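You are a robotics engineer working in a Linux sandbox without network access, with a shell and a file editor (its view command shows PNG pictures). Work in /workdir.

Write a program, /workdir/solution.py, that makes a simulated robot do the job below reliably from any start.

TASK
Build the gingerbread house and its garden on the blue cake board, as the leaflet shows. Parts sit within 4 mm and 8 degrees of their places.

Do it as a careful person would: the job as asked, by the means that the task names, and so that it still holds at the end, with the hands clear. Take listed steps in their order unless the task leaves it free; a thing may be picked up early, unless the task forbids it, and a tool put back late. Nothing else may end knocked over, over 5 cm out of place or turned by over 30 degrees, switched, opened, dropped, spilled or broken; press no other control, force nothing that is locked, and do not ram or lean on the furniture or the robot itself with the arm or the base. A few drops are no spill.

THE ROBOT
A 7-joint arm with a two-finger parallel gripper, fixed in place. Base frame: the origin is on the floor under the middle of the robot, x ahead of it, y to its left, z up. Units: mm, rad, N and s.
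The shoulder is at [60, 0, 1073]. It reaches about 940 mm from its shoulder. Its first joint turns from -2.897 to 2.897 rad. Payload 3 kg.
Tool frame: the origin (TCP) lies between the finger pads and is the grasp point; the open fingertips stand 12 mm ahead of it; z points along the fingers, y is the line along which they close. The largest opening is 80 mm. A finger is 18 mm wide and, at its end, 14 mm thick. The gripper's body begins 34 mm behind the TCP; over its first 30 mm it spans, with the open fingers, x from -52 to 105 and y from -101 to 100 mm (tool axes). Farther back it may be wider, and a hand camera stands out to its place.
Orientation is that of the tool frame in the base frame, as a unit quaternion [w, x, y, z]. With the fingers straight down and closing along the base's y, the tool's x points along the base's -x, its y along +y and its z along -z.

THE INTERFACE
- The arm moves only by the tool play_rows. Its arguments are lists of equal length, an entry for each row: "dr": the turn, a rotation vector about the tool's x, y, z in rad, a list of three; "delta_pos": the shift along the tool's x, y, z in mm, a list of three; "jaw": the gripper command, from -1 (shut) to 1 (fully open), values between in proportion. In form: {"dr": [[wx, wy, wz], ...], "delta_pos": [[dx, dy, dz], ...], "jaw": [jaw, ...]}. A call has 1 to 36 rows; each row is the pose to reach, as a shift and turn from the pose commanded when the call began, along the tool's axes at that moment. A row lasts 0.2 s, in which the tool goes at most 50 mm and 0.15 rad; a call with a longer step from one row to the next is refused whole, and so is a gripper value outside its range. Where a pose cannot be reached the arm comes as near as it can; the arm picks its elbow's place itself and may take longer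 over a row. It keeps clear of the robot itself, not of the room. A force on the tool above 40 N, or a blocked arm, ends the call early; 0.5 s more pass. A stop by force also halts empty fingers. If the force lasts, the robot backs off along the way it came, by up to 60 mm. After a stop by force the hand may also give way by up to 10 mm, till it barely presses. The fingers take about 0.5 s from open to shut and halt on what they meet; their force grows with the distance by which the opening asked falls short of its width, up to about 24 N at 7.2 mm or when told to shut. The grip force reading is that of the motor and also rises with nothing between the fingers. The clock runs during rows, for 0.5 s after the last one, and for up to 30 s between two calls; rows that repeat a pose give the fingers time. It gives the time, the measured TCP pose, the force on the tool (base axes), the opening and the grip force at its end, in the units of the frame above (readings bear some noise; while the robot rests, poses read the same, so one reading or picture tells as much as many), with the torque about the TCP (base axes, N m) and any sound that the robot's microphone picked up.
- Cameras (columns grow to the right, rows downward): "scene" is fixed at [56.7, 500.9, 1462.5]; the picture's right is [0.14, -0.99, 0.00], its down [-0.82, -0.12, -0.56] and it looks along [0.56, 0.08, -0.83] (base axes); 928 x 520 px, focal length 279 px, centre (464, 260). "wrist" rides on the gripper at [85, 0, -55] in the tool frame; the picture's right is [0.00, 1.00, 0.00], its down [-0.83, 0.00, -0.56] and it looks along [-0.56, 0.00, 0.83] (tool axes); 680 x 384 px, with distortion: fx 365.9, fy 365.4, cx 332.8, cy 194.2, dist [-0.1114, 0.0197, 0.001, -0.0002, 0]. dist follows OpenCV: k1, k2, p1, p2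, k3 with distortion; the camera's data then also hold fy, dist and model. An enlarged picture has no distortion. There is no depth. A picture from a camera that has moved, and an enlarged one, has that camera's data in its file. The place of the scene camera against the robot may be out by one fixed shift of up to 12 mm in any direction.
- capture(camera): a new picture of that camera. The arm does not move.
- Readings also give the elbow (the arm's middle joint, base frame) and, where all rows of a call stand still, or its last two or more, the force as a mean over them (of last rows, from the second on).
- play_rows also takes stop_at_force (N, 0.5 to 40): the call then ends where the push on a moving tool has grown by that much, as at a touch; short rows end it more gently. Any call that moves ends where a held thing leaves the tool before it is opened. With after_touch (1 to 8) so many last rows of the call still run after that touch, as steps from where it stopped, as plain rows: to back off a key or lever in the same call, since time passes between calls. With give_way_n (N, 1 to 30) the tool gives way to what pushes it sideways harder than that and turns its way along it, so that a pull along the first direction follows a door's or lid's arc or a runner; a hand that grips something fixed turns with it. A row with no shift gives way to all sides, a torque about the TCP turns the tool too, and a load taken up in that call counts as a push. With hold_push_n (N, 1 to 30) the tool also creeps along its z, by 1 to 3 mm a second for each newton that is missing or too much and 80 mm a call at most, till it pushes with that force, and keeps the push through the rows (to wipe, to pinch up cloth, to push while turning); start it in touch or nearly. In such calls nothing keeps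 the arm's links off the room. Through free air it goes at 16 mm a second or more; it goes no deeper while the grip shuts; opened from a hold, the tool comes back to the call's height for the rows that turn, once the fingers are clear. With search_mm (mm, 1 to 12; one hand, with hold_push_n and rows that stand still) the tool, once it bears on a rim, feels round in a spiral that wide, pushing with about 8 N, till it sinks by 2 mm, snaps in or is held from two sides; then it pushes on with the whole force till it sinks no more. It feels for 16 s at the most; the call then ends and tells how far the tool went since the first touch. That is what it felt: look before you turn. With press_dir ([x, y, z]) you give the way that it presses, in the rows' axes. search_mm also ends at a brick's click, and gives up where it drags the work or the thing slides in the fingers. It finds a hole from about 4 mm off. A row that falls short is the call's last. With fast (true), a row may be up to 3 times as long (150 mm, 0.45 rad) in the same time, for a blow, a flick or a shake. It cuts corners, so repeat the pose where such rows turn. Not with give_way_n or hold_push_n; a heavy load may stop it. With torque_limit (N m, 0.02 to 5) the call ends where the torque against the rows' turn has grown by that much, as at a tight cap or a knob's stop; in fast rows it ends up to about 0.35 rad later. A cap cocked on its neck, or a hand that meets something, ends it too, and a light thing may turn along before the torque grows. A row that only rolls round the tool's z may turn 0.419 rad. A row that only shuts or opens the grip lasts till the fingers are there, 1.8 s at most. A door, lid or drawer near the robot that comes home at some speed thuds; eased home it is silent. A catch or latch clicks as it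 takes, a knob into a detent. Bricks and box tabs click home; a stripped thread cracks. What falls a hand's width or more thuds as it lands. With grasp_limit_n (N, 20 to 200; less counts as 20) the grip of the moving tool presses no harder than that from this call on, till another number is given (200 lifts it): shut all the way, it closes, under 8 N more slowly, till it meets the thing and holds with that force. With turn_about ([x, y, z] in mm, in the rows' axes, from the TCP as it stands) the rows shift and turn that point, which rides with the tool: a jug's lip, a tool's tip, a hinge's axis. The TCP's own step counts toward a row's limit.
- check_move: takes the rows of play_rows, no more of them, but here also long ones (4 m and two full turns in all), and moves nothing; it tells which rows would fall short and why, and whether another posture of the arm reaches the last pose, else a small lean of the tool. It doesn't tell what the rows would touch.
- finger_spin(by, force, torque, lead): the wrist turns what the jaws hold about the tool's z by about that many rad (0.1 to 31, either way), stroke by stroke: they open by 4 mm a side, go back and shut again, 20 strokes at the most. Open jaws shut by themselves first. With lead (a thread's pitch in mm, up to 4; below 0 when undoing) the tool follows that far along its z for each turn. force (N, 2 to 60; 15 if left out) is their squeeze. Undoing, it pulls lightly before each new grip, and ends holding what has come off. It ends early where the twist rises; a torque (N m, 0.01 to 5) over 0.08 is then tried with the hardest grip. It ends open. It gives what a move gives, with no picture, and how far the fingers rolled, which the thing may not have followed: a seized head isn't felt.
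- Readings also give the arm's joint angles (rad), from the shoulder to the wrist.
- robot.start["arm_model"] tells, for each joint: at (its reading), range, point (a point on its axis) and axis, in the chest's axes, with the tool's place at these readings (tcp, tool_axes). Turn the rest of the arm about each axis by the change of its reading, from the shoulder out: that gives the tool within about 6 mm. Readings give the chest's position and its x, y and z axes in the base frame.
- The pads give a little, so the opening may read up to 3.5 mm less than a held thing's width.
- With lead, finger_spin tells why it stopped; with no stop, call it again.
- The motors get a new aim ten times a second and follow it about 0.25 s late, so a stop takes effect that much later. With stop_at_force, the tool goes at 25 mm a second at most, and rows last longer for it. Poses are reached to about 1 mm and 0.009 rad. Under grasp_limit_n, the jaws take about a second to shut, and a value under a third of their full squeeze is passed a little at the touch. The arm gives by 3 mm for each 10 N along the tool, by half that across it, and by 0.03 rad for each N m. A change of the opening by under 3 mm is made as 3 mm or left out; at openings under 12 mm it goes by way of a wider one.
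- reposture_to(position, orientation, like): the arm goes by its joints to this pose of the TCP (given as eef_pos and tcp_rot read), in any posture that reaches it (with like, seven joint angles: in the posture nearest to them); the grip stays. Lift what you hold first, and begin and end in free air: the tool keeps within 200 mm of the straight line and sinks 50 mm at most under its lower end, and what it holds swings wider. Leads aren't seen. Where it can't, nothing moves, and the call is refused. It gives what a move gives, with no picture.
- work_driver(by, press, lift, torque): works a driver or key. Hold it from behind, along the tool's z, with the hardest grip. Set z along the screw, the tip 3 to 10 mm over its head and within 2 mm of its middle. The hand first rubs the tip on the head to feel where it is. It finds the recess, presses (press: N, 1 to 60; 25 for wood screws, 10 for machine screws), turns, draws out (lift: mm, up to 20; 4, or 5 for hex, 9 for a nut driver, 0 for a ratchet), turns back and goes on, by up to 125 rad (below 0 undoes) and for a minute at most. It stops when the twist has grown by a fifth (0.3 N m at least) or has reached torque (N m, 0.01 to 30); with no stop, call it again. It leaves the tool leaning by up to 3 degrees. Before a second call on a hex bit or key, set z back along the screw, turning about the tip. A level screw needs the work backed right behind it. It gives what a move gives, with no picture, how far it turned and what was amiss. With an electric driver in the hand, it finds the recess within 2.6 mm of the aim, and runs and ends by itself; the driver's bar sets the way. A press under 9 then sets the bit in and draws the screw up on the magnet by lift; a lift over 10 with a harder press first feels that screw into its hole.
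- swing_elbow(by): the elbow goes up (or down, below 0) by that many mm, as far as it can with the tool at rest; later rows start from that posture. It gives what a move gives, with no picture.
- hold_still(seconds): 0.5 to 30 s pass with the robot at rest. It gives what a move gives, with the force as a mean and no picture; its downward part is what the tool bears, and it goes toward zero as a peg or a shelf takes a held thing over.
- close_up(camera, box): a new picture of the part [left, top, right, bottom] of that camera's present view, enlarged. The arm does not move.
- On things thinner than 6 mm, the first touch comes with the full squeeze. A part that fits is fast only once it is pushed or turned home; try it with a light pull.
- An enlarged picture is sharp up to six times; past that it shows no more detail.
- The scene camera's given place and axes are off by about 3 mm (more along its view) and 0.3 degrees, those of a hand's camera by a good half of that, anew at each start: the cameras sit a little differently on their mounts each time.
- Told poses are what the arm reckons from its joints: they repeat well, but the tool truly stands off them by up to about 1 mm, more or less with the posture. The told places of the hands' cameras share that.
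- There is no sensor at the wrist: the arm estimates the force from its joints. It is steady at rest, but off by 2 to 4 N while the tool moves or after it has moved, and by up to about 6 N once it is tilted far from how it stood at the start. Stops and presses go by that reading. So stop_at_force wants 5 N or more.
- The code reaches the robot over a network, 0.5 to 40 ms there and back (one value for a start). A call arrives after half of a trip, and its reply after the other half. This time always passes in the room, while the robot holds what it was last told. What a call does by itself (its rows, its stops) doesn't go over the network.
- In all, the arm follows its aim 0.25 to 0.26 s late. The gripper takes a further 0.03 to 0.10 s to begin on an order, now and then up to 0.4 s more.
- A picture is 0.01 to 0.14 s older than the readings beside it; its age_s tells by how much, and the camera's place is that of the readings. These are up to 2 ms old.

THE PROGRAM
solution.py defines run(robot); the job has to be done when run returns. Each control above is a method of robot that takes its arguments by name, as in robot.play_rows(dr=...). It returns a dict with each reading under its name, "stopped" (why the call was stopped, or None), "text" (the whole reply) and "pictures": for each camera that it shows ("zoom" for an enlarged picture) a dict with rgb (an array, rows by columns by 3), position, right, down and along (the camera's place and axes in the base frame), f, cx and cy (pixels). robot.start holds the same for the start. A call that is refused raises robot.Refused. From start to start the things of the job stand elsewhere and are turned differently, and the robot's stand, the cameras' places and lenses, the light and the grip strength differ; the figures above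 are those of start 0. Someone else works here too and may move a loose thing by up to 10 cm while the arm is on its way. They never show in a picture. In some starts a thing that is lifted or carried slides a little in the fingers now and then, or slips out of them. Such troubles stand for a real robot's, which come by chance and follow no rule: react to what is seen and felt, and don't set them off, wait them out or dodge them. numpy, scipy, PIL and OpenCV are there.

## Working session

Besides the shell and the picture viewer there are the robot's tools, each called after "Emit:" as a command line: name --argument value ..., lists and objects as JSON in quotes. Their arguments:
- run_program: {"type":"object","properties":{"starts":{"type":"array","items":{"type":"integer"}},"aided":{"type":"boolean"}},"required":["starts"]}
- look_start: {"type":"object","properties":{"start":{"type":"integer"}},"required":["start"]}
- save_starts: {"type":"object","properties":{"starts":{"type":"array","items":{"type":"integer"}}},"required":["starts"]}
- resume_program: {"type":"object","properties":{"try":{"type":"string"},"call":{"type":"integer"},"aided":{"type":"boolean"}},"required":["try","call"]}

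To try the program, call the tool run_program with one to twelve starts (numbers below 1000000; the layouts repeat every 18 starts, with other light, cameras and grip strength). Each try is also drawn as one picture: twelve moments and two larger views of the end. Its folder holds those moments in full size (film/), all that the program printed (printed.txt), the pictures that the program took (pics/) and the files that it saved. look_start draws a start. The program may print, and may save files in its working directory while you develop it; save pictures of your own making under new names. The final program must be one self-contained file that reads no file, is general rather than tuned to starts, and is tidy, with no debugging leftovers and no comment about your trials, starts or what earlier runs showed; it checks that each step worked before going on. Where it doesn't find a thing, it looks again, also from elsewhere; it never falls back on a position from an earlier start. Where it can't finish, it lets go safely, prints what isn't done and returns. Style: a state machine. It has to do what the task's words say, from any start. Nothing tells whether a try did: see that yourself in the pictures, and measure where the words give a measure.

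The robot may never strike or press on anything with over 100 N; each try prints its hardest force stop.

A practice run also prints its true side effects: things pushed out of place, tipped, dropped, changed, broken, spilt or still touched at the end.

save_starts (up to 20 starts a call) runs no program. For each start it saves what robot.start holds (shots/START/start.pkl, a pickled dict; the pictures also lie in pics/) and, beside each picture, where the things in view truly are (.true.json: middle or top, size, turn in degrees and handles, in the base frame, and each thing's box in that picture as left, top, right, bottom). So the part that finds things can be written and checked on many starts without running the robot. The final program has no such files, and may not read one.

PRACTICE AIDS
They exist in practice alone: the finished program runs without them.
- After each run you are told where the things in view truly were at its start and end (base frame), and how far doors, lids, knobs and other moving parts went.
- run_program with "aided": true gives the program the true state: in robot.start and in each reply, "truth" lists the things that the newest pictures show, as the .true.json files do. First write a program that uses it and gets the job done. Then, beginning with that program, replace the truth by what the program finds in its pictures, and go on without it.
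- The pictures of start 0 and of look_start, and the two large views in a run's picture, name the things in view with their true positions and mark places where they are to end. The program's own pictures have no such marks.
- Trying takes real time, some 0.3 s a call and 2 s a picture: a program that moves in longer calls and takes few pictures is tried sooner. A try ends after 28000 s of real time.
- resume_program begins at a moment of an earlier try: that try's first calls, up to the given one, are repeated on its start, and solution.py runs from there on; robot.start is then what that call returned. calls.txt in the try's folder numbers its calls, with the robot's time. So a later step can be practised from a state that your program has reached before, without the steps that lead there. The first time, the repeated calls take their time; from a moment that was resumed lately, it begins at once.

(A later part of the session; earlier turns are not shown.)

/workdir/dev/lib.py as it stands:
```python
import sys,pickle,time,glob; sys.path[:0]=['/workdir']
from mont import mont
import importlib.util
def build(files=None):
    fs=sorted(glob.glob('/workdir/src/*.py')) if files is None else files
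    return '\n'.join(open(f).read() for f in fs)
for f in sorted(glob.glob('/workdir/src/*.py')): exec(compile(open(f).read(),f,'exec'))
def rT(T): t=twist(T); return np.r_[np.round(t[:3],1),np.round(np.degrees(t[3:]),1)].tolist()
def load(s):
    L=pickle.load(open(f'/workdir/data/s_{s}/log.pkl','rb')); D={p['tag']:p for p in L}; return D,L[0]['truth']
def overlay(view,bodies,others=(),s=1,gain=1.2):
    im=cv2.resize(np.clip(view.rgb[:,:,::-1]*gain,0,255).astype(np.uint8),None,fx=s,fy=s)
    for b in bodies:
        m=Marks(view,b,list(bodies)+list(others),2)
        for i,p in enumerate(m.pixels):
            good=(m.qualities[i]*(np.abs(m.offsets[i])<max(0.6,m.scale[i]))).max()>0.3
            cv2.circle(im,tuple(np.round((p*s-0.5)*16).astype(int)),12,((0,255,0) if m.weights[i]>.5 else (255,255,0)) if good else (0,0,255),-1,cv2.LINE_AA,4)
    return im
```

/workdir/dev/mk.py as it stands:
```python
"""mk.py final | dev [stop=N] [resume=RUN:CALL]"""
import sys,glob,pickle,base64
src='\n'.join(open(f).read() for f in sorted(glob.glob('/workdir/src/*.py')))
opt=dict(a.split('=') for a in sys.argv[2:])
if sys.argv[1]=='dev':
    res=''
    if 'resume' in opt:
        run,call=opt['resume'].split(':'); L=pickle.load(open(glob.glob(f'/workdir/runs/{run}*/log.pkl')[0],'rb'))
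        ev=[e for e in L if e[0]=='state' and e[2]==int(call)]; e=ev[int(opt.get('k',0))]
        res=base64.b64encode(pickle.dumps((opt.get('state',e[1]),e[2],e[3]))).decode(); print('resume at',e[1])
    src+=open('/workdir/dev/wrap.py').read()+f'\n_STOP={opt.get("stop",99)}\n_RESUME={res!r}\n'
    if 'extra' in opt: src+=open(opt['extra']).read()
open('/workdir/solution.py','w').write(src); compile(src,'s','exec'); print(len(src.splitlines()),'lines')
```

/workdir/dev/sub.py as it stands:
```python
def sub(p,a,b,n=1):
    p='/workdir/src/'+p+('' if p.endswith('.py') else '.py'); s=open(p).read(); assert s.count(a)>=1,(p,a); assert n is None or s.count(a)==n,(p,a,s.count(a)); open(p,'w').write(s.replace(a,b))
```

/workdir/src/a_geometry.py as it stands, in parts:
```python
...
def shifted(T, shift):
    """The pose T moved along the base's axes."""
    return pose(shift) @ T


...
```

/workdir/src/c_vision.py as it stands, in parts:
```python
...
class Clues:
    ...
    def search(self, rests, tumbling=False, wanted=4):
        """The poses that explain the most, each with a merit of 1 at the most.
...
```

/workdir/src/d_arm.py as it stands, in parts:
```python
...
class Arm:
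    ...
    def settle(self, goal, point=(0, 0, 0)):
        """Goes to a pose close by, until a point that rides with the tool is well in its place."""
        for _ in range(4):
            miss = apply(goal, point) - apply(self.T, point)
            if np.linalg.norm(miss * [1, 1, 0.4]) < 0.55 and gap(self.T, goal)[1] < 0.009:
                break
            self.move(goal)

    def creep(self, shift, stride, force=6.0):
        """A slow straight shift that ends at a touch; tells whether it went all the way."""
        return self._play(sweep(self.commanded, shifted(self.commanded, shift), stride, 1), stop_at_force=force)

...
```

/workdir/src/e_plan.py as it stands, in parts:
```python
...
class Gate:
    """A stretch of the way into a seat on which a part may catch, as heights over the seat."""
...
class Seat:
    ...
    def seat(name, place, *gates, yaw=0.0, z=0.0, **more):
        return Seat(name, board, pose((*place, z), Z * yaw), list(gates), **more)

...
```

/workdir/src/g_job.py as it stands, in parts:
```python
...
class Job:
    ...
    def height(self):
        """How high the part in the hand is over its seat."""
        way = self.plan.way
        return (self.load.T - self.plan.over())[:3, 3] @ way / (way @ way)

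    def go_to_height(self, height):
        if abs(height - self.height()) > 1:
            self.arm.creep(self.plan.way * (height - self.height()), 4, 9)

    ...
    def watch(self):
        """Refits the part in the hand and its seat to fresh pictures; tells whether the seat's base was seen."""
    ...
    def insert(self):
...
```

```bash
cd /workdir && cat src/a_geometry.py src/b_shapes.py; cat dev/ev.sh dev/tr.sh dev/sum.sh; df -h /workdir
```

```text
"""Builds the gingerbread house and its garden on the cake board, in the leaflet's order.

Every thing is known by its shape, and found by fitting that shape to the pictures of
the hand's camera. Lengths are in mm and angles in rad; a pose is a 4 x 4 matrix.
"""
import functools
import heapq
import itertools
from dataclasses import dataclass, replace

import cv2
import numpy as np
from scipy.spatial import KDTree
from scipy.spatial.distance import cdist
from scipy.spatial.transform import Rotation

# ---------------------------------------------------------------------------- geometry

X, Y, Z = np.eye(3)
rad = np.radians


def pose(position=(0, 0, 0), turn=(0, 0, 0)):
    """The pose with this position and this rotation vector or matrix."""
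    T = np.eye(4)
    turn = np.asarray(turn, float)
    T[:3, :3] = turn if turn.ndim == 2 else Rotation.from_rotvec(turn).as_matrix()
    T[:3, 3] = position
    return T


def turned(axis, angle):
    return pose(turn=np.multiply(axis, angle))


def inverse(T):
    return pose(-T[:3, :3].T @ T[:3, 3], T[:3, :3].T)


def apply(T, points):
    return np.asarray(points, float) @ T[:3, :3].T + T[:3, 3]


def shifted(T, shift):
    """The pose T moved along the base's axes."""
    return pose(shift) @ T


def twist(T):
    return np.r_[T[:3, 3], Rotation.from_matrix(T[:3, :3]).as_rotvec()]


def squared(T):
    """The pose T without the rounding errors that its axes have gathered."""
    return pose(*np.split(twist(T), 2))


def gap(A, B):
    """The distance and the angle between two poses."""
    step = twist(inverse(A) @ B)
    return np.linalg.norm(step[:3]), np.linalg.norm(step[3:])


def between(A, B, share):
    step = twist(inverse(A) @ B) * share
    return A @ pose(step[:3], step[3:])


def heading(vector):
    return np.arctan2(vector[1], vector[0])


def wrapped(angle):
    return (angle + np.pi) % (2 * np.pi) - np.pi


def unit(vectors):
    return vectors / np.maximum(np.linalg.norm(vectors, axis=-1, keepdims=True), 1e-9)


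class Solid:
    """A convex solid of one material, spanned by two rings with equally many corners."""

    def __init__(self, first, second, material):
        first, second = np.asarray(first, float), np.asarray(second, float)
        self.material = material
        self.corners = np.vstack([first, second])
        first_next, second_next = np.roll(first, -1, 0), np.roll(second, -1, 0)
        normals = unit(np.vstack([np.cross(second_next - first, second - first_next),
                                  np.cross(first, first_next).sum(0),
                                  np.cross(second, second_next).sum(0)]))
        anchors = np.vstack([first, first[0], second[0]])
        normals *= np.sign(((anchors - self.corners.mean(0)) * normals).sum(1))[:, None]
        self.planes = np.c_[normals, (normals * anchors).sum(1)]
        sides, caps = normals[:-2], np.repeat(normals[-2:, None], len(first), 1)
        # An edge is its two ends and the normals of the two faces that meet in it.
        self.edges = np.vstack([np.stack([first, first_next, sides, caps[0]], 1),
                                np.stack([second, second_next, sides, caps[1]], 1),
                                np.stack([first, second, sides, np.roll(sides, 1, 0)], 1)])


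def slab(outline, y0, y1, material):
    """A convex outline in x and z, drawn out along y."""
    return Solid([(x, y0, z) for x, z in outline], [(x, y1, z) for x, z in outline], material)


def block(x0, x1, y0, y1, z0, z1, material):
    return slab([(x0, z0), (x1, z0), (x1, z1), (x0, z1)], y0, y1, material)


def mirrored(outline):
    return [(-x, z) for x, z in outline]


def symmetric(half):
    """The whole outline of a right half that is given from the bottom up."""
    return list(half) + [(-x, z) for x, z in half[::-1] if x]


def lathed(profile, material, sides=16):
    """A convex body of revolution from its (radius, z) profile."""
    angles = np.arange(sides) * 2 * np.pi / sides
    rings = [np.c_[r * np.cos(angles), r * np.sin(angles), np.full(sides, z)] for r, z in profile]
    return [Solid(a, b, material) for a, b in zip(rings, rings[1:])]


def bead(start, end, height, chamfer):
    """The cross-section of a rail: upright sides under a chamfered top."""
    inset, drop = chamfer
    return [(start, 0), (end, 0), (end, height - drop), (end - inset, height),
            (start + inset, height), (start, height - drop)]


def rail(x0, x1, y0, y1, height, chamfer, material):
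    """A straight rail that runs along the longer side of its footprint."""
    if y1 - y0 > x1 - x0:
        return slab(bead(x0, x1, height, chamfer), y0, y1, material)
    section = bead(y0, y1, height, chamfer)
    return Solid([(x0, y, z) for y, z in section], [(x1, y, z) for y, z in section], material)


def socket(x, y, half_x, half_y, width, height, chamfer, material):
    """Four rails round a rectangular opening."""
    return ([rail(x - half_x, x + half_x, y0, y0 + width, height, chamfer, material)
             for y0 in (y - half_y - width, y + half_y)]
            + [rail(x0, x0 + width, y - half_y - width, y + half_y + width, height, chamfer, material)
               for x0 in (x - half_x - width, x + half_x)])


def collar(x, y, inner, outer, height, chamfer, material, sides=16):
    """A rail bent into a ring."""
    section = bead(inner, outer, height, chamfer)
    cuts = [[(x + r * np.cos(a), y + r * np.sin(a), z) for r, z in section]
            for a in np.linspace(0, 2 * np.pi, sides + 1)]
    return [Solid(a, b, material) for a, b in zip(cuts, cuts[1:])]


def piping(strokes, half_thickness):
    """Icing lines on both faces of a flat part: the ends and the face's normal of each piece."""
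    return [[(a[0], side * half_thickness, a[1]), (b[0], side * half_thickness, b[1]), side * Y]
            for side in (-1, 1) for stroke in strokes for a, b in zip(stroke, stroke[1:])]


def arc(x, z, radius, start, end, pieces):
    return [(x + radius * np.cos(a), z + radius * np.sin(a)) for a in np.linspace(start, end, pieces + 1)]


def window(x, z, half_x, half_z):
    return ([[(x - half_x, z + k * half_z), (x + half_x, z + k * half_z)] for k in (-1, 0, 1)]
            + [[(x + k * half_x, z - half_z), (x + k * half_x, z + half_z)] for k in (-1, 0, 1)])


def along_pieces(pieces, spacing):
    """Points at about equal spacing on straight pieces: the piece and the share of its length."""
    lengths = np.linalg.norm(pieces[:, 1] - pieces[:, 0], axis=1)
    marks = np.arange(spacing / 2, lengths.sum(), spacing)
    ends = np.cumsum(lengths)
    piece = np.searchsorted(ends, marks)
    margin = np.minimum(0.5, 0.8 / lengths[piece])
    return piece, np.clip(1 - (ends[piece] - marks) / lengths[piece], margin, 1 - margin)


class Shape:
    """A union of convex solids, with the icing lines that are drawn on it."""

    def __init__(self, solids, lines=()):
        self.solids = solids
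        self.planes = np.tile([0.0, 0.0, 0.0, 1e6], (len(solids), max(len(s.planes) for s in solids), 1))
        for planes, solid in zip(self.planes, solids):
            planes[:len(solid.planes)] = solid.planes
        self.centres = np.array([(s.corners.min(0) + s.corners.max(0)) / 2 for s in solids])
        self.radii = np.array([np.linalg.norm(s.corners - c, axis=1).max() for s, c in zip(solids, self.centres)])
        self.materials = np.array([s.material for s in solids])
        self.edges = np.vstack([s.edges for s in solids])
        self.lines = np.array(lines, float).reshape(-1, 3, 3)
        self.corners = np.vstack([s.corners for s in solids])
        self.centre, self.half = (self.corners.min(0) + self.corners.max(0)) / 2, np.ptp(self.corners, axis=0) / 2
        self.radius = np.linalg.norm(self.corners - self.centre, axis=1).max()

    def wires(self):
        """Points all along the edges."""
        piece, share = along_pieces(self.edges, 3.0)
        starts, ends = self.edges[piece, 0], self.edges[piece, 1]
        points = np.vstack([self.corners, starts + share[:, None] * (ends - starts)])
        return points[np.unique(np.round(points / 1.5), axis=0, return_index=True)[1]]

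    def squashed(self, frame, share):
        """The shape pressed to a share of its width along a frame's y."""
        M = frame @ np.diag([1, share, 1, 1]) @ inverse(frame)
        return Shape([Solid(*np.split(apply(M, s.corners), 2), s.material) for s in self.solids],
                     [(*apply(M, line[:2]), line[2]) for line in self.lines])

    def distance(self, points, limit):
        """How near the points come to the solids, up to the limit; below 0 is inside."""
        points = points[(np.abs(points - self.centre) < self.half + limit).all(1)]
        if not len(points):
            return limit
        point, solid = np.nonzero(cdist(points, self.centres) < self.radii + limit)
        outside = np.einsum('ijk,ik->ij', self.planes[solid, :, :3], points[point]) - self.planes[solid, :, 3]
        return outside.max(1).min(initial=limit)

    def meet(self, origin, rays):
        """Where unit rays from one origin enter the solids: ray, distance, material, normal."""
        offsets = self.centres - origin
        ray, solid = np.nonzero((offsets ** 2).sum(1) - (rays @ offsets.T) ** 2 < self.radii ** 2)
        room = (self.planes[..., 3] - self.planes[..., :3] @ origin)[solid]
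        rate = np.einsum('ijk,ik->ij', self.planes[solid, :, :3], rays[ray]) + 1e-12
        reach = room / rate
        entries = np.where(rate < 0, reach, -np.inf)
        face = entries.argmax(1)
        entry = entries[np.arange(len(face)), face]
        hit = (entry > 0) & (entry < np.where(rate > 0, reach, np.inf).min(1))
        return ray[hit], entry[hit], self.materials[solid[hit]], self.planes[solid[hit], face[hit], :3]


def lying(shape, turn, level):
    """The pose at the origin in which a shape, so turned, rests on a level."""
    return pose((0, 0, level - apply(turn, shape.corners)[:, 2].min())) @ turn


NOWHERE = pose((0, 0, -5000))


class Body:
    """A shape at a pose. A body that stands on a carrier goes along when that is moved."""

    def __init__(self, shape, T=NOWHERE, carrier=None):
        self.shape = shape
        self.put(T, carrier)

    def put(self, T, carrier):
        self.carrier = carrier
        self.T = T

    @property
    def T(self):
        return self.carrier.T @ self.local if self.carrier else self.local

    @T.setter
    def T(self, T):
        self.local = inverse(self.carrier.T) @ T if self.carrier else T

    @property
    def centre(self):
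        return apply(self.T, self.shape.centre)

    @property
    def found(self):
        return bool(self.T[2, 3] > 0)


def clearance(body, others, limit):
    """The narrowest gap between a body and the others, up to the limit."""
    least, centre, back = limit, body.centre, inverse(body.T)
    for other in others:
        if np.linalg.norm(other.centre - centre) < body.shape.radius + other.shape.radius + limit:
            T = back @ other.T
            least = min(least, other.shape.distance(apply(inverse(T), body.shape.corners), limit))
            if (np.abs(apply(T, other.shape.centre) - body.shape.centre)
                    < body.shape.half + np.abs(T[:3, :3]) @ other.shape.half + limit).all():
                least = min(least, body.shape.distance(apply(T, other.shape.wires), limit))
    return least


def cast(bodies, origin, rays):
    """What each unit ray meets first: distance, index of the body, material and normal."""
    depth, owner = np.full(len(rays), np.inf), np.full(len(rays), -1)
    material, normal = np.full(len(rays), -1), np.zeros((len(rays), 3))
    for index, body in enumerate(bodies):
        offset = body.centre - origin
        near = np.flatnonzero(offset @ offset - (rays @ offset) ** 2 < body.shape.radius ** 2)
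        if not len(near):
            continue
        R = body.T[:3, :3]
        ray, entry, stuff, facing = body.shape.meet(apply(inverse(body.T), origin), rays[near] @ R)
        order = np.argsort(-entry)
        order = order[entry[order] < depth[near[ray[order]]]]
        ray = near[ray[order]]
        depth[ray], owner[ray], material[ray], normal[ray] = entry[order], index, stuff[order], facing[order] @ R.T
    return depth, owner, material, normal


# ------------------------------------------------------------------------------ the kit
# A part's origin is the middle of its foot; x runs along it and y through it.

(WHITE, BLUE, GINGER, WOOD, DARK_GREEN, PALE_GREEN, PINK, CHOCOLATE, RED, YELLOW, PURPLE, ORANGE,
 CLOTH, CREAM, BLACK, STEEL, CANDY) = range(17)

TABLE_TOP = 740.0
BOARD_TOP = TABLE_TOP + 14
RACK_TOP = TABLE_TOP + 10
TRAY_FLOOR = TABLE_TOP + 4
EAVE, RIDGE = (66.5, 53.1), (0, 105)    # the ends of a gable's slope

# Places on the board; x runs along the house's front and y to its back.
HOUSE_Y, DOOR_Y = 40.5, -21.2
TREES = [(-107.5, -24.9), (107.5, -24.9)]
GUMDROPS = [(-46.2, -52.1), (0, -56.1), (46.2, -52.1)]
FENCES = [(-78.4, -92.25), (78.4, -92.25)]
STICKS = [(-24.1, -92.2), (24.1, -92.2)]


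def board_shape():
    chamfer, solids = (2, 2), [block(-145, 145, -115, 115, -14, 0, BLUE)]
    solids += socket(0, HOUSE_Y, 55.6, 45.6, 6, 12.5, chamfer, WHITE)
    solids += socket(0, HOUSE_Y, 41.9, 31.9, 6, 12.5, chamfer, WHITE)
    solids += socket(0, DOOR_Y, 15.8, 4.0, 6, 9.4, chamfer, WHITE)
    for x, y in TREES:
        solids += [rail(x - 9.3, x + 9.3, y0, y0 + 6, 10.5, chamfer, WHITE) for y0 in (y - 32.7, y + 26.7)]
        solids += [rail(x0, x0 + 6, y0, y0 + 21.9, 10.5, chamfer, WHITE)
                   for x0 in (x - 9.35, x + 3.35) for y0 in (y - 26.6, y + 4.7)]
    for x, y in FENCES:
        solids += socket(x, y, 30.8, 3.85, 6, 9.4, chamfer, WHITE)
    for x, y in STICKS:
        solids += collar(x, y, 6.5, 11.4, 15.3, (1.5, 2), WHITE)
    for x, y in GUMDROPS:
        solids += collar(x, y, 11.1, 14.8, 6.8, (1.25, 1.5), WHITE)
    return Shape(solids)


def gable_shape():
    hook = [(66.7, 43.9), (76.8, 56.5), (71.7, 60), EAVE]
    outlines = [symmetric([(54.75, 0), (54.75, 41)]), symmetric([(54.75, 41), hook[0], EAVE, RIDGE]),
                hook, mirrored(hook)]
    strokes = [[(-52.75, 58.3), (0, 99.85), (52.75, 58.3)], arc(0, 74.8, 9, 0, 2 * np.pi, 12),
               *window(-35, 35.7, 8, 10), *window(35, 35.7, 8, 10)]
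    return Shape([slab(outline, -3.5, 3.5, GINGER) for outline in outlines], piping(strokes, 3.85))


def wall_shape():
    return Shape([block(-37, 37, -3.5, 3.5, 0, 58, GINGER)], piping(window(0, 31.5, 13, 10), 3.7))


def door_shape():
    outline = [(-14.7, 0), (14.7, 0)] + arc(0, 32.15, 14.7, 0, np.pi, 8)
    strokes = [arc(0, 31.8, 11.1, 0, np.pi, 6), [(0, 10), (0, 35)]]
    return Shape([slab(outline, -3.5, 3.5, CHOCOLATE)], piping(strokes, 3.5))


def roof_shape():
    """A roof panel, lying flat; its x points to the eave."""
    solids = [block(-41.35, 41.35, -60, 60, 0, 6.1, GINGER), block(-4.2, 20.8, -13.6, 13.6, 6.1, 24.8, GINGER),
              block(-6.2, 23, -15.15, 15.15, 24.8, 25.9, WHITE)]
    rows = [[(x + 7 * abs(np.sin(np.pi * k / 4)), 4 * k - 56, 6.95) for k in range(29)]
            for x in np.arange(-33.9, 30, 15)]
    return Shape(solids, [(a, b, Z) for row in rows for a, b in zip(row, row[1:])])


def chimney_shape():
    leg = [(0, 15), (20.8, 0), (20.8, 16.3), (13.75, 21.6), (0, 21.6)]
    solids = [slab(outline, -12.8, 12.8, RED)
              for outline in (leg, mirrored(leg), symmetric([(13.75, 21.6), (13.75, 43)]))]
    return Shape(solids + [block(-15, 15, -13.9, 13.9, 43, 45.3, WHITE)],
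                 piping([[(-11, z), (11, z)] for z in (27, 34)], 13))


def tree_shape(whole, halves, material):
    """A slotted tree, from the outlines of its whole tiers and of the right halves of its slit ones."""
    outlines = [symmetric(half) for half in whole] + halves + [mirrored(half) for half in halves]
    strokes = [[(side * 7.2, z), (side * x, z - 3)] for side in (-1, 1)
               for x, z in ((22, 16.6), (18, 33.5), (14, 53))]
    return Shape([slab(outline, -3, 3, material) for outline in outlines], piping(strokes, 2.8))


def dark_tree_shape():
    return tree_shape([[(26, 0), (26, 10.8), (16.75, 28.3)], [(21.7, 28.3), (19, 34.1)]],
                      [[(3.7, 34.1), (19, 34.1), (12, 48.5), (3.7, 48.5)],
                       [(3.7, 48.5), (16.75, 48.5), (9.35, 70), (3.7, 70)]], DARK_GREEN)


def pale_tree_shape():
    return tree_shape([[(18.4, 36), (12, 48.5)], [(16.75, 48.5), (9.35, 70), (2.2, 78)]],
                      [[(3.7, 0), (26, 0), (26, 10.8), (16.75, 28.3), (3.7, 28.3)],
                       [(3.7, 28.3), (21.7, 28.3), (18.4, 36), (3.7, 36)]], PALE_GREEN)


def gumdrop_shape(material):
    return Shape(lathed([(10, 0), (10, 13), (8.3, 17.8), (4.5, 21.1)], material))


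def fence_shape():
    half = 29.85 / 4
    pickets = half * np.array([-3, -1, 1, 3])
    solids = [slab([(x - half, 0), (x + half, 0), (x + half, 30.4), (x, 34.8), (x - half, 30.4)], -3.5, 3.5, PINK)
              for x in pickets]
    return Shape(solids, piping([[(-27, 20.5), (27, 20.5)]] + [[(x, 9), (x, 29)] for x in pickets], 4))


def stick_shape():
    return Shape(lathed([(6, 0), (6, 56)], CANDY))


# The rack's slots, from the door's: for each kind of part their half length, half width and places.
RACK_SLOTS = {
    'gable': (57, 5.1, [(-68, 212), (-108, 265)]),
    'wall': (39.1, 5.1, [(-32, 159), (-144, 159)]),
    'door': (17, 5.1, [(0, 0)]),
    'dark tree': (27.9, 4.7, [(-78, 53), (-168, 53)]),
    'pale tree': (27.9, 4.7, [(-78, 106), (-168, 106)]),
    'fence': (32, 5.1, [(-78, 0), (-168, 0)]),
    'candy stick': (7.1, 7.1, [(0, 53), (0, 106)]),
}


def rack_shape():
    solids = [block(-212.65, 36.55, -24.85, 294.4, -10, 0, WOOD)]
    for half_x, half_y, places in RACK_SLOTS.values():
        for x, y in places:
            solids += (collar(x, y, half_x, 12.1, 12.1, (1.5, 2), WOOD, 12) if half_x == half_y
                       else socket(x, y, half_x, half_y, 5, 10.6, (1.5, 2), WOOD))
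    return Shape(solids)


def tray_shape():
    rim = [(0, 0), (2, 0), (8, 9.5), (6.5, 12), (3, 12), (0, 4)]
    mitres = [[(x * (105.5 + out), y * (149.5 + out), z) for out, z in rim]
              for x, y in ((1, 1), (-1, 1), (-1, -1), (1, -1), (1, 1))]
    return Shape([block(-106, 106, -150, 150, 0, 4, CREAM)]
                 + [Solid(a, b, STEEL) for a, b in zip(mitres, mitres[1:])])


def leaflet_shape():
    """The sheet leans back from its foot; the blue plan is printed in its lower right corner."""
    lean = turned(X, -rad(29))

    def sheet(x0, x1, z0, z1, y, material):
        faces = [apply(lean, [(x0, at, z0), (x1, at, z0), (x1, at, z1), (x0, at, z1)]) for at in (y, 3)]
        return Solid(*faces, material)
    return Shape([sheet(-211, 211, 0, 303, 0, WHITE), sheet(107, 195, 11, 80, -0.1, BLUE)])


@functools.cache
def hand_shape(opening):
    """The gripper with its camera and the wrist, in the tool frame."""
    def ring(half_x, y0, y1, z):
        return [(-half_x, y0, z), (half_x, y0, z), (half_x, y1, z), (-half_x, y1, z)]

    solids = [Solid(ring(19, -101, 101, -34), ring(26, -101, 101, -70), STEEL),
              block(-31, 31, -101, 101, -110, -70, STEEL), block(-52, -28, -26, 26, -82, -46, STEEL),
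              block(-46, 46, -88, 46, -152, -100, STEEL), block(-62, 62, -62, 62, -290, -152, STEEL),
              slab([(95, -50), (111, -69), (91, -84), (77, -64)], -13, 13, BLACK),
              slab([(30, -88), (80, -66), (88, -80), (30, -102)], -6, 6, BLACK)]
    for side in (-1, 1):
        y = side * (opening / 2 + np.array([0, 10, 14.5, 6, 15, 26]))
        solids += [Solid(ring(9, y[0], y[1], 12), ring(9, y[0], y[1], -6), BLACK),
                   Solid(ring(9, y[1], y[2], 12), ring(9, y[1], y[2], -6), STEEL),
                   Solid(ring(9, y[3], y[2], -6), ring(10.5, y[4], y[5], -24), STEEL),
                   Solid(ring(10.5, y[4], y[5], -24), ring(10.5, y[4], y[5], -34), STEEL)]
    return Shape(solids)

#!/bin/bash
# ev.sh RUNNO : unusual events of every start
for d in /workdir/runs/$1_*; do r=$(basename $d); echo -n "${r#*_}: "; /workdir/dev/sum.sh $r 400 | awk '
/^AP/{ if($3=="dark"||$3=="pale"||$3=="candy"||$4=="gumdrop") p=$3"-"$4; else p=$3; t=""; if(/LEAN/) t=t" lean"; if(/try [2-9]/) t=t" try"$NF; if(!/try/) t=t" park"; if(t!="") printf "%s%s%s; ", p,$2,t; next}
/^short/{n++;next}
/^BACK_OFF/{printf "B(%s%s) ",p,$2; next}
/^(SEEK|LOST|PUT|SET_|Trace|INSP)/{printf "%s(%s%s) ",$1,p,$2; next}
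/^SCAN/{printf "SCAN%s ",$2; next}
/False/{printf "False "; next}
/left the tool|REFU|thud|crash/{printf "[%s] ",substr($0,length($0)-30); next}
END{print "short x" n+0}'; done
#!/bin/bash
# tr.sh RUN FROM TO : trace without settle rows
awk -v a=$2 -v b=$3 '{ if (match($0,/[@#][0-9]+/)) c=substr($0,RSTART+1,RLENGTH-1)+0; if (c>=a && c<=b) print }' /workdir/runs/$1*/trace.txt | grep -v -E "play n[12] .* g[0-9]+ $" | sed -e 's/: the force on the tool changed.*//' -e 's/, /,/g' -e 's/-0\.0/0/g' -e 's/\b0\.0/0/g'| cut -c1-140
#!/bin/bash
# sum.sh RUN : one line per event
grep -E "^(APPR|LOST|FINI|SEEK|PUT|BACK|SET_|SURV|INSP|Trace)|ident|short|stopped|REFU|MOVED|crack|thud|snap" /workdir/runs/$1*/trace.txt | sed -e 's/: the force on the tool changed[^.]*//' -e 's/; the commanded.*//' -e 's/, /,/g' -e 's/-0\.0\b/0/g' -e 's/\b0\.0\b/0/g' -e 's/ real[0-9]*//' -e 's/ t[0-9]* / /' -e 's/ (1 is at the shoulder)//' -e 's/another posture.*//' -e 's/stopped in row/STOP/' -e 's/APPROACH/AP/' -e 's/ drop 0 / /' -e 's/ try 0//' -e 's/ grip / /' -e 's/ True / /' -e 's/^ *//' -e 's/ err\[.*//' | cut -c1-${2:-110}
Filesystem      Size  Used Avail Use% Mounted on
/dev/vda        252G  6.7G   75G   9% /
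```

```bash
cd /workdir && grep -n -E "40 N|above 40|force.*stop" runs/042_start215/trace.txt | head; dev/ev.sh 042
```

```text
1194:   #1068 play n13 d[-8.9, 0.3, 16.3] f[0.3, -1.2, 2.6] w11.3 g17 stopped in row 7: the force on the tool passed its limit at 40 N (the readings are from af
start201: SEEK(chimney@292) chimney@311 try2; B(candy-stick@809) B(candy-stick@823) B(candy-stick@833) B(candy-stick@843) B(candy-stick@854) B(candy-stick@868) B(candy-stick@878) B(candy-stick@889) B(candy-stick@901) B(candy-stick@918) B(candy-stick@928) B(candy-stick@941) PUT_BACK(candy-stick@942) B(candy-stick@959) B(candy-stick@973) candy-stick@996 try2; short x0
start202: B(wall@120) short x0
start208: gable@61 lean; B(gable@84) B(gable@98) roof@243 lean; roof@286 park; roof@317 try2; short x0
start212: [6: the held thing left the tool] B(gable@55) short x0
start213: gable@62 lean; B(candy-stick@787) B(candy-stick@802) B(candy-stick@812) B(candy-stick@822) B(candy-stick@833) B(candy-stick@850) B(candy-stick@860) short x0
start214: B(wall@124) SEEK(roof@272) roof@291 try2; B(candy-stick@871) short x0
start215: B(candy-stick@771) B(candy-stick@789) B(candy-stick@799) B(candy-stick@810) B(candy-stick@822) B(candy-stick@836) B(candy-stick@847) B(candy-stick@857) B(candy-stick@867) B(candy-stick@882) B(candy-stick@892) B(candy-stick@902) PUT_BACK(candy-stick@903) B(candy-stick@920) B(candy-stick@937) B(candy-stick@948) B(candy-stick@961) B(candy-stick@972) B(candy-stick@989) B(candy-stick@1000) B(candy-stick@1011) B(candy-stick@1023) B(candy-stick@1042) B(candy-stick@1056) B(candy-stick@1070) PUT_BACK(candy-stick@1071) SET_DOWN(candy-stick@1071) SEEK(candy-stick@1074) candy-stick@1129 park; SEEK(candy-stick@1138) candy-stick@1157 park; candy-stick@1197 try4; short x0
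start216: B(candy-stick@759) B(candy-stick@774) B(candy-stick@784) B(candy-stick@795) B(candy-stick@806) B(candy-stick@821) B(candy-stick@834) B(candy-stick@847) B(candy-stick@858) B(candy-stick@874) B(candy-stick@884) B(candy-stick@894) PUT_BACK(candy-stick@895) B(candy-stick@908) B(candy-stick@923) B(candy-stick@933) candy-stick@993 try2; B(candy-stick@1017) short x0
start217: SEEK(roof@227) roof@287 try2; short x0
start218: B(gable@51) B(gable@64) B(gable@71) B(gable@78) B(gable@86) B(gable@99) B(gable@106) B(gable@115) B(gable@125) B(gable@139) B(gable@146) B(gable@155) PUT_BACK(gable@156) B(gable@167) B(gable@180) gable@237 try2; short x5
start219: B(candy-stick@800) B(candy-stick@816) B(candy-stick@826) B(candy-stick@837) B(candy-stick@847) B(candy-stick@861) B(candy-stick@872) B(candy-stick@882) B(candy-stick@893) B(candy-stick@907) B(candy-stick@917) B(candy-stick@928) PUT_BACK(candy-stick@929) B(candy-stick@940) B(candy-stick@955) B(candy-stick@965) candy-stick@986 try2; B(candy-stick@1011) B(candy-stick@1026) B(candy-stick@1037) short x0
start220: SEEK(roof@262) roof@281 try2; SEEK(orange-gumdrop@577) B(purple-gumdrop@689) orange-gumdrop@713 park; SEEK(orange-gumdrop@752) orange-gumdrop@775 try3; B(orange-gumdrop@802) SEEK(orange-gumdrop@824) orange-gumdrop@845 park; SEEK(orange-gumdrop@886) orange-gumdrop@905 try5; SEEK(orange-gumdrop@942) orange-gumdrop@962 park; orange-gumdrop@1001 try7; B(candy-stick@1197) B(candy-stick@1214) B(candy-stick@1224) B(candy-stick@1234) B(candy-stick@1244) B(candy-stick@1258) B(candy-stick@1269) short x18
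```

```bash
cd /workdir && dev/tr.sh 042_start220 535 600
```

```text
CHOOSE @535 t880 real1981 
APPROACH @536 t880 real2011 orange gumdrop grip [0.8 -0.8 20.8|25.8 -10.7 133.0] open 34/34 try 1
   #537 play n3 d[0,0,0] f[-0.1,-1.8,-0.9] w33.0 g0 
   #539 play n20 d[4.7,117.1,92.7] f[1.3,-1.1,-1.5] w33.0 g0 
   #540 swin n0 d[0] f[1.3,-1.4,-0.9] w33.0 g0 
  fit orange gumdrop [541,542] 0.90 [0.3 0.3 -0.7|-0.4 0.2 -0.1]
  fit orange gumdrop [541,542] 0.90 [0.3 -0.2 -0.1|0 0 -0.1]
GRASP @542 t900 real2021 
   #543 play n3 d[17.7,-0.6,43.4] f[0.4,-1.8,-1.2] w33.0 g0 
  fit orange gumdrop [544,545] 0.86 [-0.5 0.5 0|0 0 0]
  fit orange gumdrop [541,542,544,545] 0.89 [1.2 -1.2 0.8|-1.3 -0.9 -0.7]
  fit orange gumdrop [541,542,544,545] 0.89 [-0.1 0.2 0.7|0 0 -0.1]
   #547 play n8 d[8.7,0,21.6] f[0.6,-1.5,0.3] w33.0 g0 
   #550 play n3 d[0,0,0] f[0.6,-0.6,-0.6] w22.0 g0 
   #551 play n3 d[0,0,0] f[0.7,-0.5,-0.6] w17.0 g11 
LIFT @551 t909 real2032 
   #552 play n6 d[-6.0,0.1,-14.8] f[0.6,-0.4,-1.2] w17.0 g11 
   #553 play n5 d[-9.4,0.1,-23.2] f[1.3,-0.8,-2.9] w17.0 g11 
CARRY @553 t912 real2038 
   #555 play n18 d[-156.7,53.0,62.9] f[1.2,-0.2,-1.8] w16.9 g10 
   #556 play n17 d[-123.5,45.1,30.2] f[0.8,-0.8,-1.8] w17.0 g11 
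   #557 swin n0 d[0] f[0.7,-1.6,-1.1] w17.0 g11 
  held orange gumdrop [558,559] as 0.47 best 0.51  
  fit board [558] 0.87 [0.5 -0.6 1.0|0 0 0] err[0.1,-1.9,1.6] 0 t0
INSERT @559 t921 real2055 
   #560 play n6 d[8.1,0,20.0] f[0.7,-0.2,-0.3] w17.0 g10 
  held orange gumdrop [561,562] as 0.51 best 0.54  
  fit board [561] 0.83 [-0.2 0.3 1.1|0 0.1 0] err[0.2,-1.6,1.8] 0 t0
   #563 play n7 d[3.7,0,9.2] f[-2.7,-4.7,4.3] w17.2 g11 
  held orange gumdrop [564,565] as 0.21 best 0.32  
  fit board [564] 0.81 [0.1 -0.5 0.8|0 0 0] err[-0.1,-2.0,1.5] 0 t0
RELEASE @565 t927 real2066 orange gumdrop off [0.3 -0.8 3.6|0.1 0.2 -0.1]
   #566 play n3 d[0,0,0] f[0.1,-1.7,-1.0] w33.1 g0 
   #567 play n7 d[-10.3,0,-25.3] f[1.3,0.2,-2.1] w33.1 g0 
CHECK @567 t931 real2075 orange gumdrop off [0 0 0|0 0 0]
   #569 play n14 d[1.6,17.7,-103.0] f[0.8,-0.3,-1.6] w33.1 g0 
   #570 swin n0 d[0] f[1.2,-0.2,-2.1] w33.1 g0 
   #574 play n22 d[-44.4,-44.9,-0.3] f[0.2,0.2,-2.5] w33.1 g0 
   #575 swin n0 d[0] f[0.2,0.3,-2.5] w33.1 g0 
  fit board [571,572,576,577] 0.77 [0.3 1.0 0.7|0 0 0.1] err[0.8,-1.5,1.3] 0 t0
  ident orange gumdrop [571,572,576,577] True [0.78,0.78] [-1.7 0.9 2.1|12.2 6.6 56.2] 
SEEK @577 t942 real2092 
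   short row 2,3,4 (row 2: the arm would meet the robot's body; short by 6.0 mm and 052 rad; another posture of the arm reaches the last pos
   short row 2 (row 2: the arm would meet the robot's body; short by 69.0 mm and 0.454 rad; another posture of the arm reaches the last pose
   short row 2,3,4 (row 2: the arm would meet the robot's body; short by 25.0 mm and 0.192 rad; another posture of the arm reaches the last 
   short row 2 (row 2: the arm would meet the robot's body; short by 135.0 mm and 0.611 rad; another posture of the arm reaches the last pos
   short row 2,3,4 (row 2: the arm would meet the robot's body; short by 39.0 mm and 0.262 rad; another posture of the arm reaches the last 
   short row 2,3 (row 2: the arm would meet the robot's body; short by 81.0 mm and 0.297 rad; another posture of the arm reaches the last po
   #588 play n9 d[34.4,-6.2,-96.3] f[-1.0,-0.5,-0.8] w33.1 g0 
   #589 swin n0 d[0] f[-1.0,-0.7,-1.3] w33.1 g0 
   short row 2,3,4,5 (row 2: the arm would meet the robot's body; short by 28.0 mm and 0.436 rad; another posture of the arm reaches the las
   short row 3 (row 3: the arm would meet the robot's body; short by 81.0 mm and 0.89 rad; another posture of the arm reaches the last pose)
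   short row 2,3,4,5 (row 2: the arm would meet the robot's body; short by 54.0 mm and 0.593 rad; another posture of the arm reaches the las
   short row 2,3 (row 2: the arm would meet the robot's body; short by 69.0 mm and 0.489 rad; another posture of the arm reaches the last po
   short row 2,3,4,5 (row 2: the arm would meet the robot's body; short by 64.0 mm and 0.524 rad; another posture of the arm reaches the las
   short row 2,3 (row 2: the arm would meet the robot's body; short by 101.0 mm and 0.489 rad; another posture of the arm reaches the last p
  fit board [590] 0.76 [0.2 -0.3 0.3|0 0 0] err[0.7,-1.9,1.0] 0 t0
  ident orange gumdrop [590] True [0.97,0.91,0.67,0.97] [-2.5 1.6 0.3|16.1 5.8 39.4] 
EXAMINE @599 t947 real2107 
   short row 2,3,4,5 (row 2: the arm would meet the robot's body; short by 27.0 mm and 0.367 rad; another posture of the arm reaches the las
   short row 2,3 (row 2: the arm would meet the robot's body; short by 50.0 mm and 0.436 rad; another posture of the arm reaches the last po
   short row 2,3,4,5 (row 2: the arm would meet the robot's body; short by 52.0 mm and 0.541 rad; another posture of the arm reaches the las
   short row 2,3 (row 2: the arm would meet the robot's body; short by 71.0 mm and 0.454 rad; another posture of the arm reaches the last po
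   short row 2,3,4,5 (row 2: the arm would meet the robot's body; short by 61.0 mm and 0.506 rad; another posture of the arm reaches the las
   short row 2,3 (row 2: the arm would meet the robot's body; short by 88.0 mm and 0.419 rad; another posture of the arm reaches the last po
```

```bash
cd /workdir && ./py rep.py 042_start220 3 0.7 545 559 562 565 572 577 && dev/tr.sh 042_start215 1056 1075
```

```text
BACK_OFF @1056 t1505 real3476 
   #1057 play n5 d[7.9,-0.4,-16.1] f[-1.5,-1.0,1.7] w11.3 g17 
  held candy stick [1058,1059] as 0.78 best 0.78   err[1.3,0.4,4.6] -15 t4
  fit rack [1058] 0.54 [0.1 -0.3 0.1|0 0 0]
INSERT @1059 t1508 real3484 
   #1060 play n6 d[-9.9,0.4,20.3] f[-1.3,-1.0,1.3] w11.3 g17 stopped in row 6
  held candy stick [1061,1062] as 0.75 best 0.78   err[0.8,-0.2,4.7] -15 t4
  fit rack [1061] 0.62 [0.8 -0.2 0.3|0 0 0.1]
   #1068 play n13 d[-8.9,0.3,16.3] f[0.3,-1.2,2.6] w11.3 g17 stopped in row 7: the force on the tool passed its limit at 40 N (the readings 
  held candy stick [1069,1070] as 0.61 best 0.85 MOVED [-0.2 0 -1.5|-0.1 -2.7 0]  err[1.8,-0.2,0.1] -15 t7
  fit rack [1069] 0.56 [0.1 0.8 0.1|0 0 0]
BACK_OFF @1070 t1517 real3517 
   #1071 play n4 d[6.7,-0.2,-12.3] f[-0.4,0,0.7] w11.3 g17 
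PUT_BACK @1071 t1519 real3522 
SET_DOWN @1071 t1519 real3522 
   #1072 play n10 d[-18.7,0.5,34.5] f[-1.1,-1.9,2.7] w11.3 g17 stopped in row 6
   #1073 play n3 d[0,0,0] f[-1.3,-0.4,0.3] w21.2 g0 
   #1074 play n10 d[17.8,-0.5,-32.7] f[-1.2,-1.3,0.6] w21.2 g0 
SEEK @1074 t1525 real3534 
```

View /workdir/m.png

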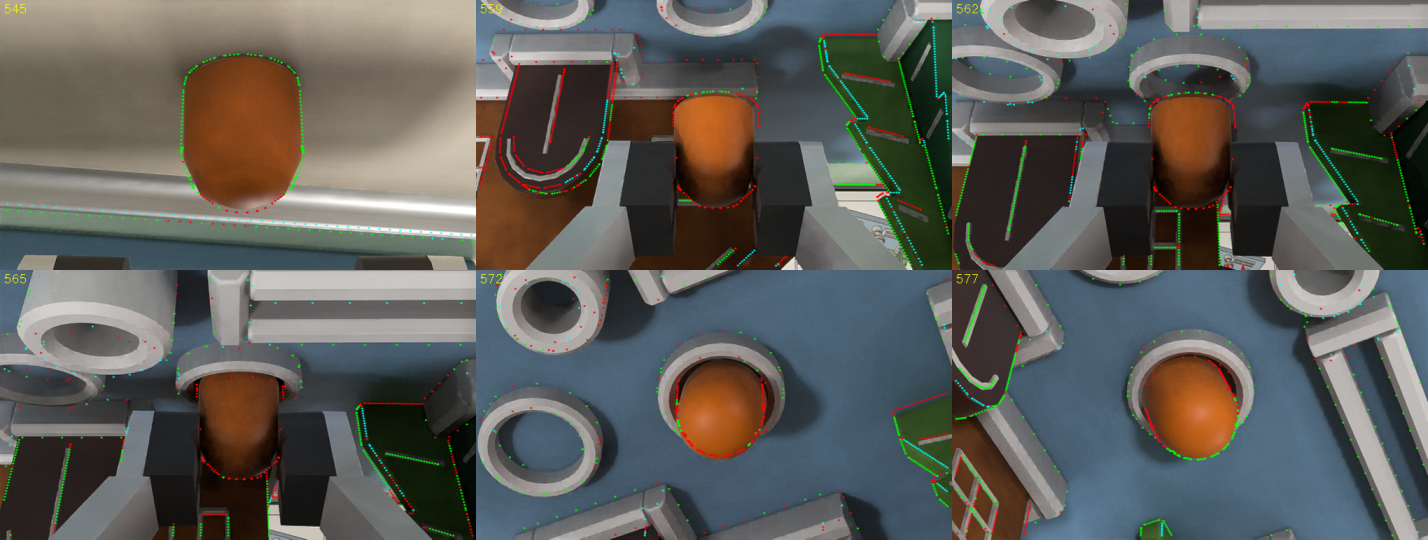

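```bash
cd /workdir && cat > dev/gum.py <<'E'
import glob,re,sys
rows=[]
for f in sorted(glob.glob('/workdir/runs/0[34]*/trace.txt')):
    L=open(f).read().split('\n'); park=False; grip=''
    for i,l in enumerate(L):
        if l.startswith('APPROACH'): park='try 0' in l; grip=l
        if l.startswith('RELEASE') and 'gumdrop' in l and not park:
            z=float(re.search(r'off \[(\S+) (\S+) (\S+)\|',l).group(3))
            fo=[x for x in L[max(i-6,0):i] if ' play ' in x][-1]
            nxt=[x for x in L[i+1:i+40] if re.match(r'(SEEK|CHOOSE)',x)]
            held=[x for x in L[max(i-4,0):i] if 'held' in x]
            rows.append((z,nxt[0][:4] if nxt else '?',f.split('/')[3],l.split()[1],re.search(r'f\[.*?\]',fo).group(0),held[-1].split('] ',1)[1][:22] if held else ''))
rows.sort()
import collections
print(len(rows)); print(collections.Counter((round(r[0]*2)/2,r[1]) for r in rows))
for r in rows:
    if r[1]=='SEEK' or r[0]>3: print(r)
E
python3 dev/gum.py
```

```text
194
Counter({(2.0, 'CHOO'): 63, (2.5, 'CHOO'): 40, (1.5, 'CHOO'): 27, (3.0, 'CHOO'): 15, (3.5, 'CHOO'): 10, (4.5, 'CHOO'): 9, (4.0, 'CHOO'): 8, (4.5, 'SEEK'): 6, (1.0, 'CHOO'): 5, (4.0, 'SEEK'): 4, (3.5, 'SEEK'): 3, (0.5, 'CHOO'): 2, (2.0, 'SEEK'): 1, (3.0, 'SEEK'): 1})
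(1.9, 'SEEK', '037_start125', '@972', 'f[0.2, 0.5, -2.0]', 'as 0.82 best 0.82  ')
(3.0, 'SEEK', '034_start3', '@89', 'f[-4.5, -2.8, 5.9]', 'as 0.34 best 0.40  ')
(3.1, 'CHOO', '033_start10', '@88', 'f[0.4, -1.5, 1.1]', 'as 0.18 best 0.19  ')
(3.1, 'CHOO', '034_start12', '@49', 'f[0.9, 1.0, 3.0]', 'as 0.47 best 0.52  ')
(3.2, 'CHOO', '033_start12', '@50', 'f[0.2, -0.2, 1.6]', 'as 0.59 best 0.62  ')
(3.2, 'CHOO', '036_start102', '@515', 'f[1.4, 0.0, 2.7]', 'as 0.19 best 0.45  ')
(3.2, 'CHOO', '039_start147', '@2040', 'f[-3.8, -5.2, 7.8]', 'as 0.26 best 0.36  ')
(3.2, 'CHOO', '042_start214', '@663', 'f[0.9, 1.6, -0.6]', 'as 0.33 best 0.43  ')
(3.3, 'CHOO', '038_start132', '@686', 'f[1.9, 0.3, 1.9]', 'as 0.35 best 0.39  ')
(3.4, 'CHOO', '031_start43', '@500', 'f[0.6, 0.1, -0.2]', 'as 0.38 best 0.42  ')
(3.4, 'CHOO', '031_start6', '@544', 'f[-0.1, -1.9, -0.4]', 'as 0.28 best 0.45  ')
(3.4, 'CHOO', '037_start124', '@1086', 'f[0.4, -2.7, 3.6]', 'as 0.22 best 0.24  ')
(3.4, 'CHOO', '038_start133', '@644', 'f[-0.5, -2.3, 4.8]', 'as 0.13 best 0.25  ')
(3.4, 'SEEK', '042_start220', '@932', 'f[-2.5, -4.1, 6.0]', 'as 0.20 best 0.30  ')
(3.5, 'CHOO', '031_start41', '@499', 'f[-1.6, -0.8, 0.7]', 'as 0.38 best 0.39  ')
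(3.5, 'CHOO', '031_start44', '@486', 'f[-2.4, 1.6, 1.1]', 'as 0.40 best 0.44  ')
(3.5, 'CHOO', '031_start44', '@554', 'f[-3.4, 1.4, -1.0]', 'as 0.35 best 0.38  ')
(3.5, 'SEEK', '031_start45', '@520', 'f[-3.1, -2.1, 6.9]', 'as 0.24 best 0.31  ')
(3.6, 'CHOO', '031_start45', '@642', 'f[-1.3, -0.6, 3.0]', 'as 0.40 best 0.47  ')
(3.6, 'SEEK', '042_start220', '@565', 'f[-2.7, -4.7, 4.3]', 'as 0.21 best 0.32  ')
(3.7, 'CHOO', '033_start12', '@89', 'f[-1.3, -1.7, 5.4]', 'as 0.58 best 0.60  ')
(3.8, 'CHOO', '033_start40', '@52', 'f[1.1, 1.2, 2.4]', 'as 0.49 best 0.53  ')
(3.8, 'CHOO', '038_start141', '@604', 'f[-3.1, -3.7, 3.3]', 'as 0.31 best 0.37  ')
(3.8, 'CHOO', '042_start216', '@605', 'f[-3.3, 0.0, 3.3]', 'as 0.35 best 0.35  ')
(3.8, 'SEEK', '036_start103', '@562', 'f[2.0, 2.9, 4.2]', 'as 0.40 best 0.54  ')
(3.9, 'CHOO', '031_start50', '@523', 'f[0.5, 0.1, 1.1]', 'as 0.39 best 0.39  ')
(3.9, 'CHOO', '031_start6', '@509', 'f[-0.1, 0.0, -2.1]', 'as 0.33 best 0.41  ')
(3.9, 'CHOO', '039_start146', '@1097', 'f[-2.0, -3.6, 8.4]', 'as 0.59 best 0.62  ')
(3.9, 'SEEK', '033_start10', '@128', 'f[-1.5, -6.3, 6.2]', 'as 0.20 best 0.30  ')
(4.0, 'CHOO', '036_start107', '@533', 'f[-1.1, 0.0, -0.3]', 'as 0.35 best 0.52  ')
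(4.0, 'SEEK', '034_start10', '@145', 'f[-0.4, -1.0, 5.3]', 'as 0.28 best 0.33  ')
(4.2, 'CHOO', '036_start106', '@688', 'f[2.7, 0.2, 5.8]', 'as 0.35 best 0.38  ')
(4.2, 'SEEK', '036_start103', '@618', 'f[-0.6, 0.1, 5.8]', 'as 0.36 best 0.38  ')
(4.3, 'CHOO', '031_start40', '@463', 'f[0.7, -0.4, 1.5]', 'as 0.30 best 0.42  ')
(4.3, 'CHOO', '031_start40', '@532', 'f[1.5, 0.8, 1.0]', 'as 0.33 best 0.35  ')
(4.3, 'CHOO', '031_start41', '@465', 'f[-0.6, 0.0, 1.3]', 'as 0.36 best 0.37  ')
(4.3, 'CHOO', '033_start44', '@51', 'f[-1.7, 0.5, 0.8]', 'as 0.62 best 0.71 MOVE')
(4.4, 'CHOO', '031_start40', '@497', 'f[1.4, -0.2, 1.9]', 'as 0.34 best 0.41  ')
(4.4, 'SEEK', '031_start11', '@527', 'f[0.9, 2.5, 1.8]', 'as 0.49 best 0.49  ')
(4.4, 'SEEK', '034_start3', '@144', 'f[-2.9, -1.4, 6.9]', 'as 0.50 best 0.50  ')
(4.4, 'SEEK', '036_start106', '@603', 'f[0.1, -2.4, 6.8]', 'as 0.39 best 0.45  ')
(4.4, 'SEEK', '037_start125', '@890', 'f[-0.5, -0.5, 5.9]', 'as 0.14 best 0.26  ')
(4.5, 'CHOO', '031_start11', '@493', 'f[2.0, 0.2, 2.1]', 'as 0.39 best 0.45  ')
(4.5, 'CHOO', '031_start11', '@630', 'f[0.7, 0.7, 1.0]', 'as 0.50 best 0.51  ')
(4.5, 'CHOO', '031_start45', '@464', 'f[-0.2, -0.6, 1.8]', 'as 0.41 best 0.41  ')
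(4.5, 'SEEK', '034_start10', '@51', 'f[-0.1, -2.1, 6.2]', 'as 0.45 best 0.50  ')
(4.5, 'SEEK', '042_start220', '@813', 'f[0.8, 0.2, 4.2]', 'as 0.39 best 0.41  ')
(4.6, 'CHOO', '031_start44', '@519', 'f[-2.5, -0.9, 0.7]', 'as 0.47 best 0.50  ')
```

```bash
cd /workdir && cat dev/sub.py && cat > /tmp/e1.py <<'E'
import sys; sys.path.insert(0,'/workdir/dev')
from sub import sub
sub('g_job','''    def go_to_height(self, height):
        if abs(height - self.height()) > 1:
            self.arm.creep(self.plan.way * (height - self.height()), 4, 9)
''','''    def go_to_height(self, height):
        """Tells whether the part in the hand got there without a touch."""
        return abs(height - self.height()) < 1 or self.arm.creep(self.plan.way * (height - self.height()), 4, 9)

    def go_to_gate(self):
        """Brings the part to just over the next gate; one that touches sooner hangs lower than it was taken to."""
        gate, part = self.gates[0], self.load
        if not self.go_to_height(gate.top + 3) and gate is self.plan.seat.gates[0] and 3 < self.height() - gate.top < 15:
            part.T = shifted(part.T, Z * (gate.top + 0.5 - self.height()))
            self.go_to_height(gate.top + 3)
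''')
sub('g_job','''        self.go_to_height(gate.top + 3)
        self.watch()
        self.go_to_height(gate.top + 3)
        arm.settle(self.entry''','''        self.go_to_gate()
        self.watch()
        self.go_to_gate()
        arm.settle(self.entry''')
sub('e_plan',"Gate(7, 2.5), rim=False","Gate(7, 1.2), rim=False")
E
python3 /tmp/e1.py && python3 dev/mk.py dev && cat dev/dry.py | head -60
```

```text
def sub(p,a,b,n=1):
    p='/workdir/src/'+p+('' if p.endswith('.py') else '.py'); s=open(p).read(); assert s.count(a)>=1,(p,a); assert n is None or s.count(a)==n,(p,a,s.count(a)); open(p,'w').write(s.replace(a,b))
2244 lines
"""dry.py first last starts... : offline plans for steps first..last"""
from rep import *
SRC={**{s:'025_start%d'%s for s in (0,4,6,8,9,10,14,15)},**{s:'024_start%d'%s for s in (1,2,3,5,7)},**{s:'027_start%d'%s for s in (11,12,13,16,17)}}
def first_table(s):
    f=f'/workdir/data/snap_{s}.pkl'
    if not os.path.exists(f):
        L=pickle.load(open(f'/workdir/runs/{SRC[s]}/log.pkl','rb')); S=[e for e in L if e[0]=='state' and e[1] in('choose','_exp')]
        pickle.dump(S[0][3]['snap'],open(f,'wb'))
    return Run.table(None,pickle.load(open(f,'rb')))
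def descr(p):
    pk,pl=p.pick(),p.place()
    return '%s t%.0f/%.0f z%.0f s%.0f/%.0f b%.1f/%.1f o%.0f/%.0f%s'%(p.part.name[:3],np.degrees(np.arccos(min(1,-pk[2,2]))),np.degrees(np.arccos(min(1,-pl[2,2]))),apply(p.grip.pose@PADS,[0,0,0])[2],max(posture(pk)[0],posture(p.pick(HOVER))[0]),posture(pl)[0],posture(pk)[1],posture(pl)[1],p.pick_opening-p.grip.width,p.place_opening-p.grip.width,(' L%.0f'%np.degrees(twist(p.grip.tipped)[3]) if p.grip.span>p.grip.width else '')+' w%g'%p.grip.width)
def ok(p): return strain(p.pick(HOVER))<np.inf and strain(p.place(HOVER))<np.inf
class J(Job):
    def __init__(s,t): s.table=t
    def first_workable(s,c): return next((p for p in itertools.islice(c,60) if ok(p)),None)
if __name__=='__main__':
  a,b=int(sys.argv[1]),int(sys.argv[2])
  for s in map(int,sys.argv[3:] or range(18)):
    t=first_table(s); steps=leaflet_steps(t.board); out=[]; t0=time.time(); used=[]; j=J(t)
    for k,step in enumerate(steps[:b+1]):
        n=0
        while any(not x.part for x in step) and n<8:
            n+=1; seats=[x for x in step if not x.part]; parts=[p for p in t.parts if p not in used and p.name in [x.name for x in seats]]
            if k<a:
                seat=seats[0]; p=next(p for p in parts if p.name==seat.name); p.put(seat.T,t.board); seat.part=p; used.append(p); continue
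            q=next(filter(None,map(j.first_workable,j.ways(parts,seats))),None)
            if not q: out.append('NONE '+seats[0].name); break
            q.part.put(q.seated,None if q.seat.base is TABLE else q.seat.base)
            if q.seat in seats: q.seat.part=q.part; used.append(q.part)
            else: out.append('PARK '+descr(q)+' at r%.0f'%radius(q.part.centre))
    print(s,'; '.join(out),'%.0fs'%(time.time()-t0),flush=True)
```

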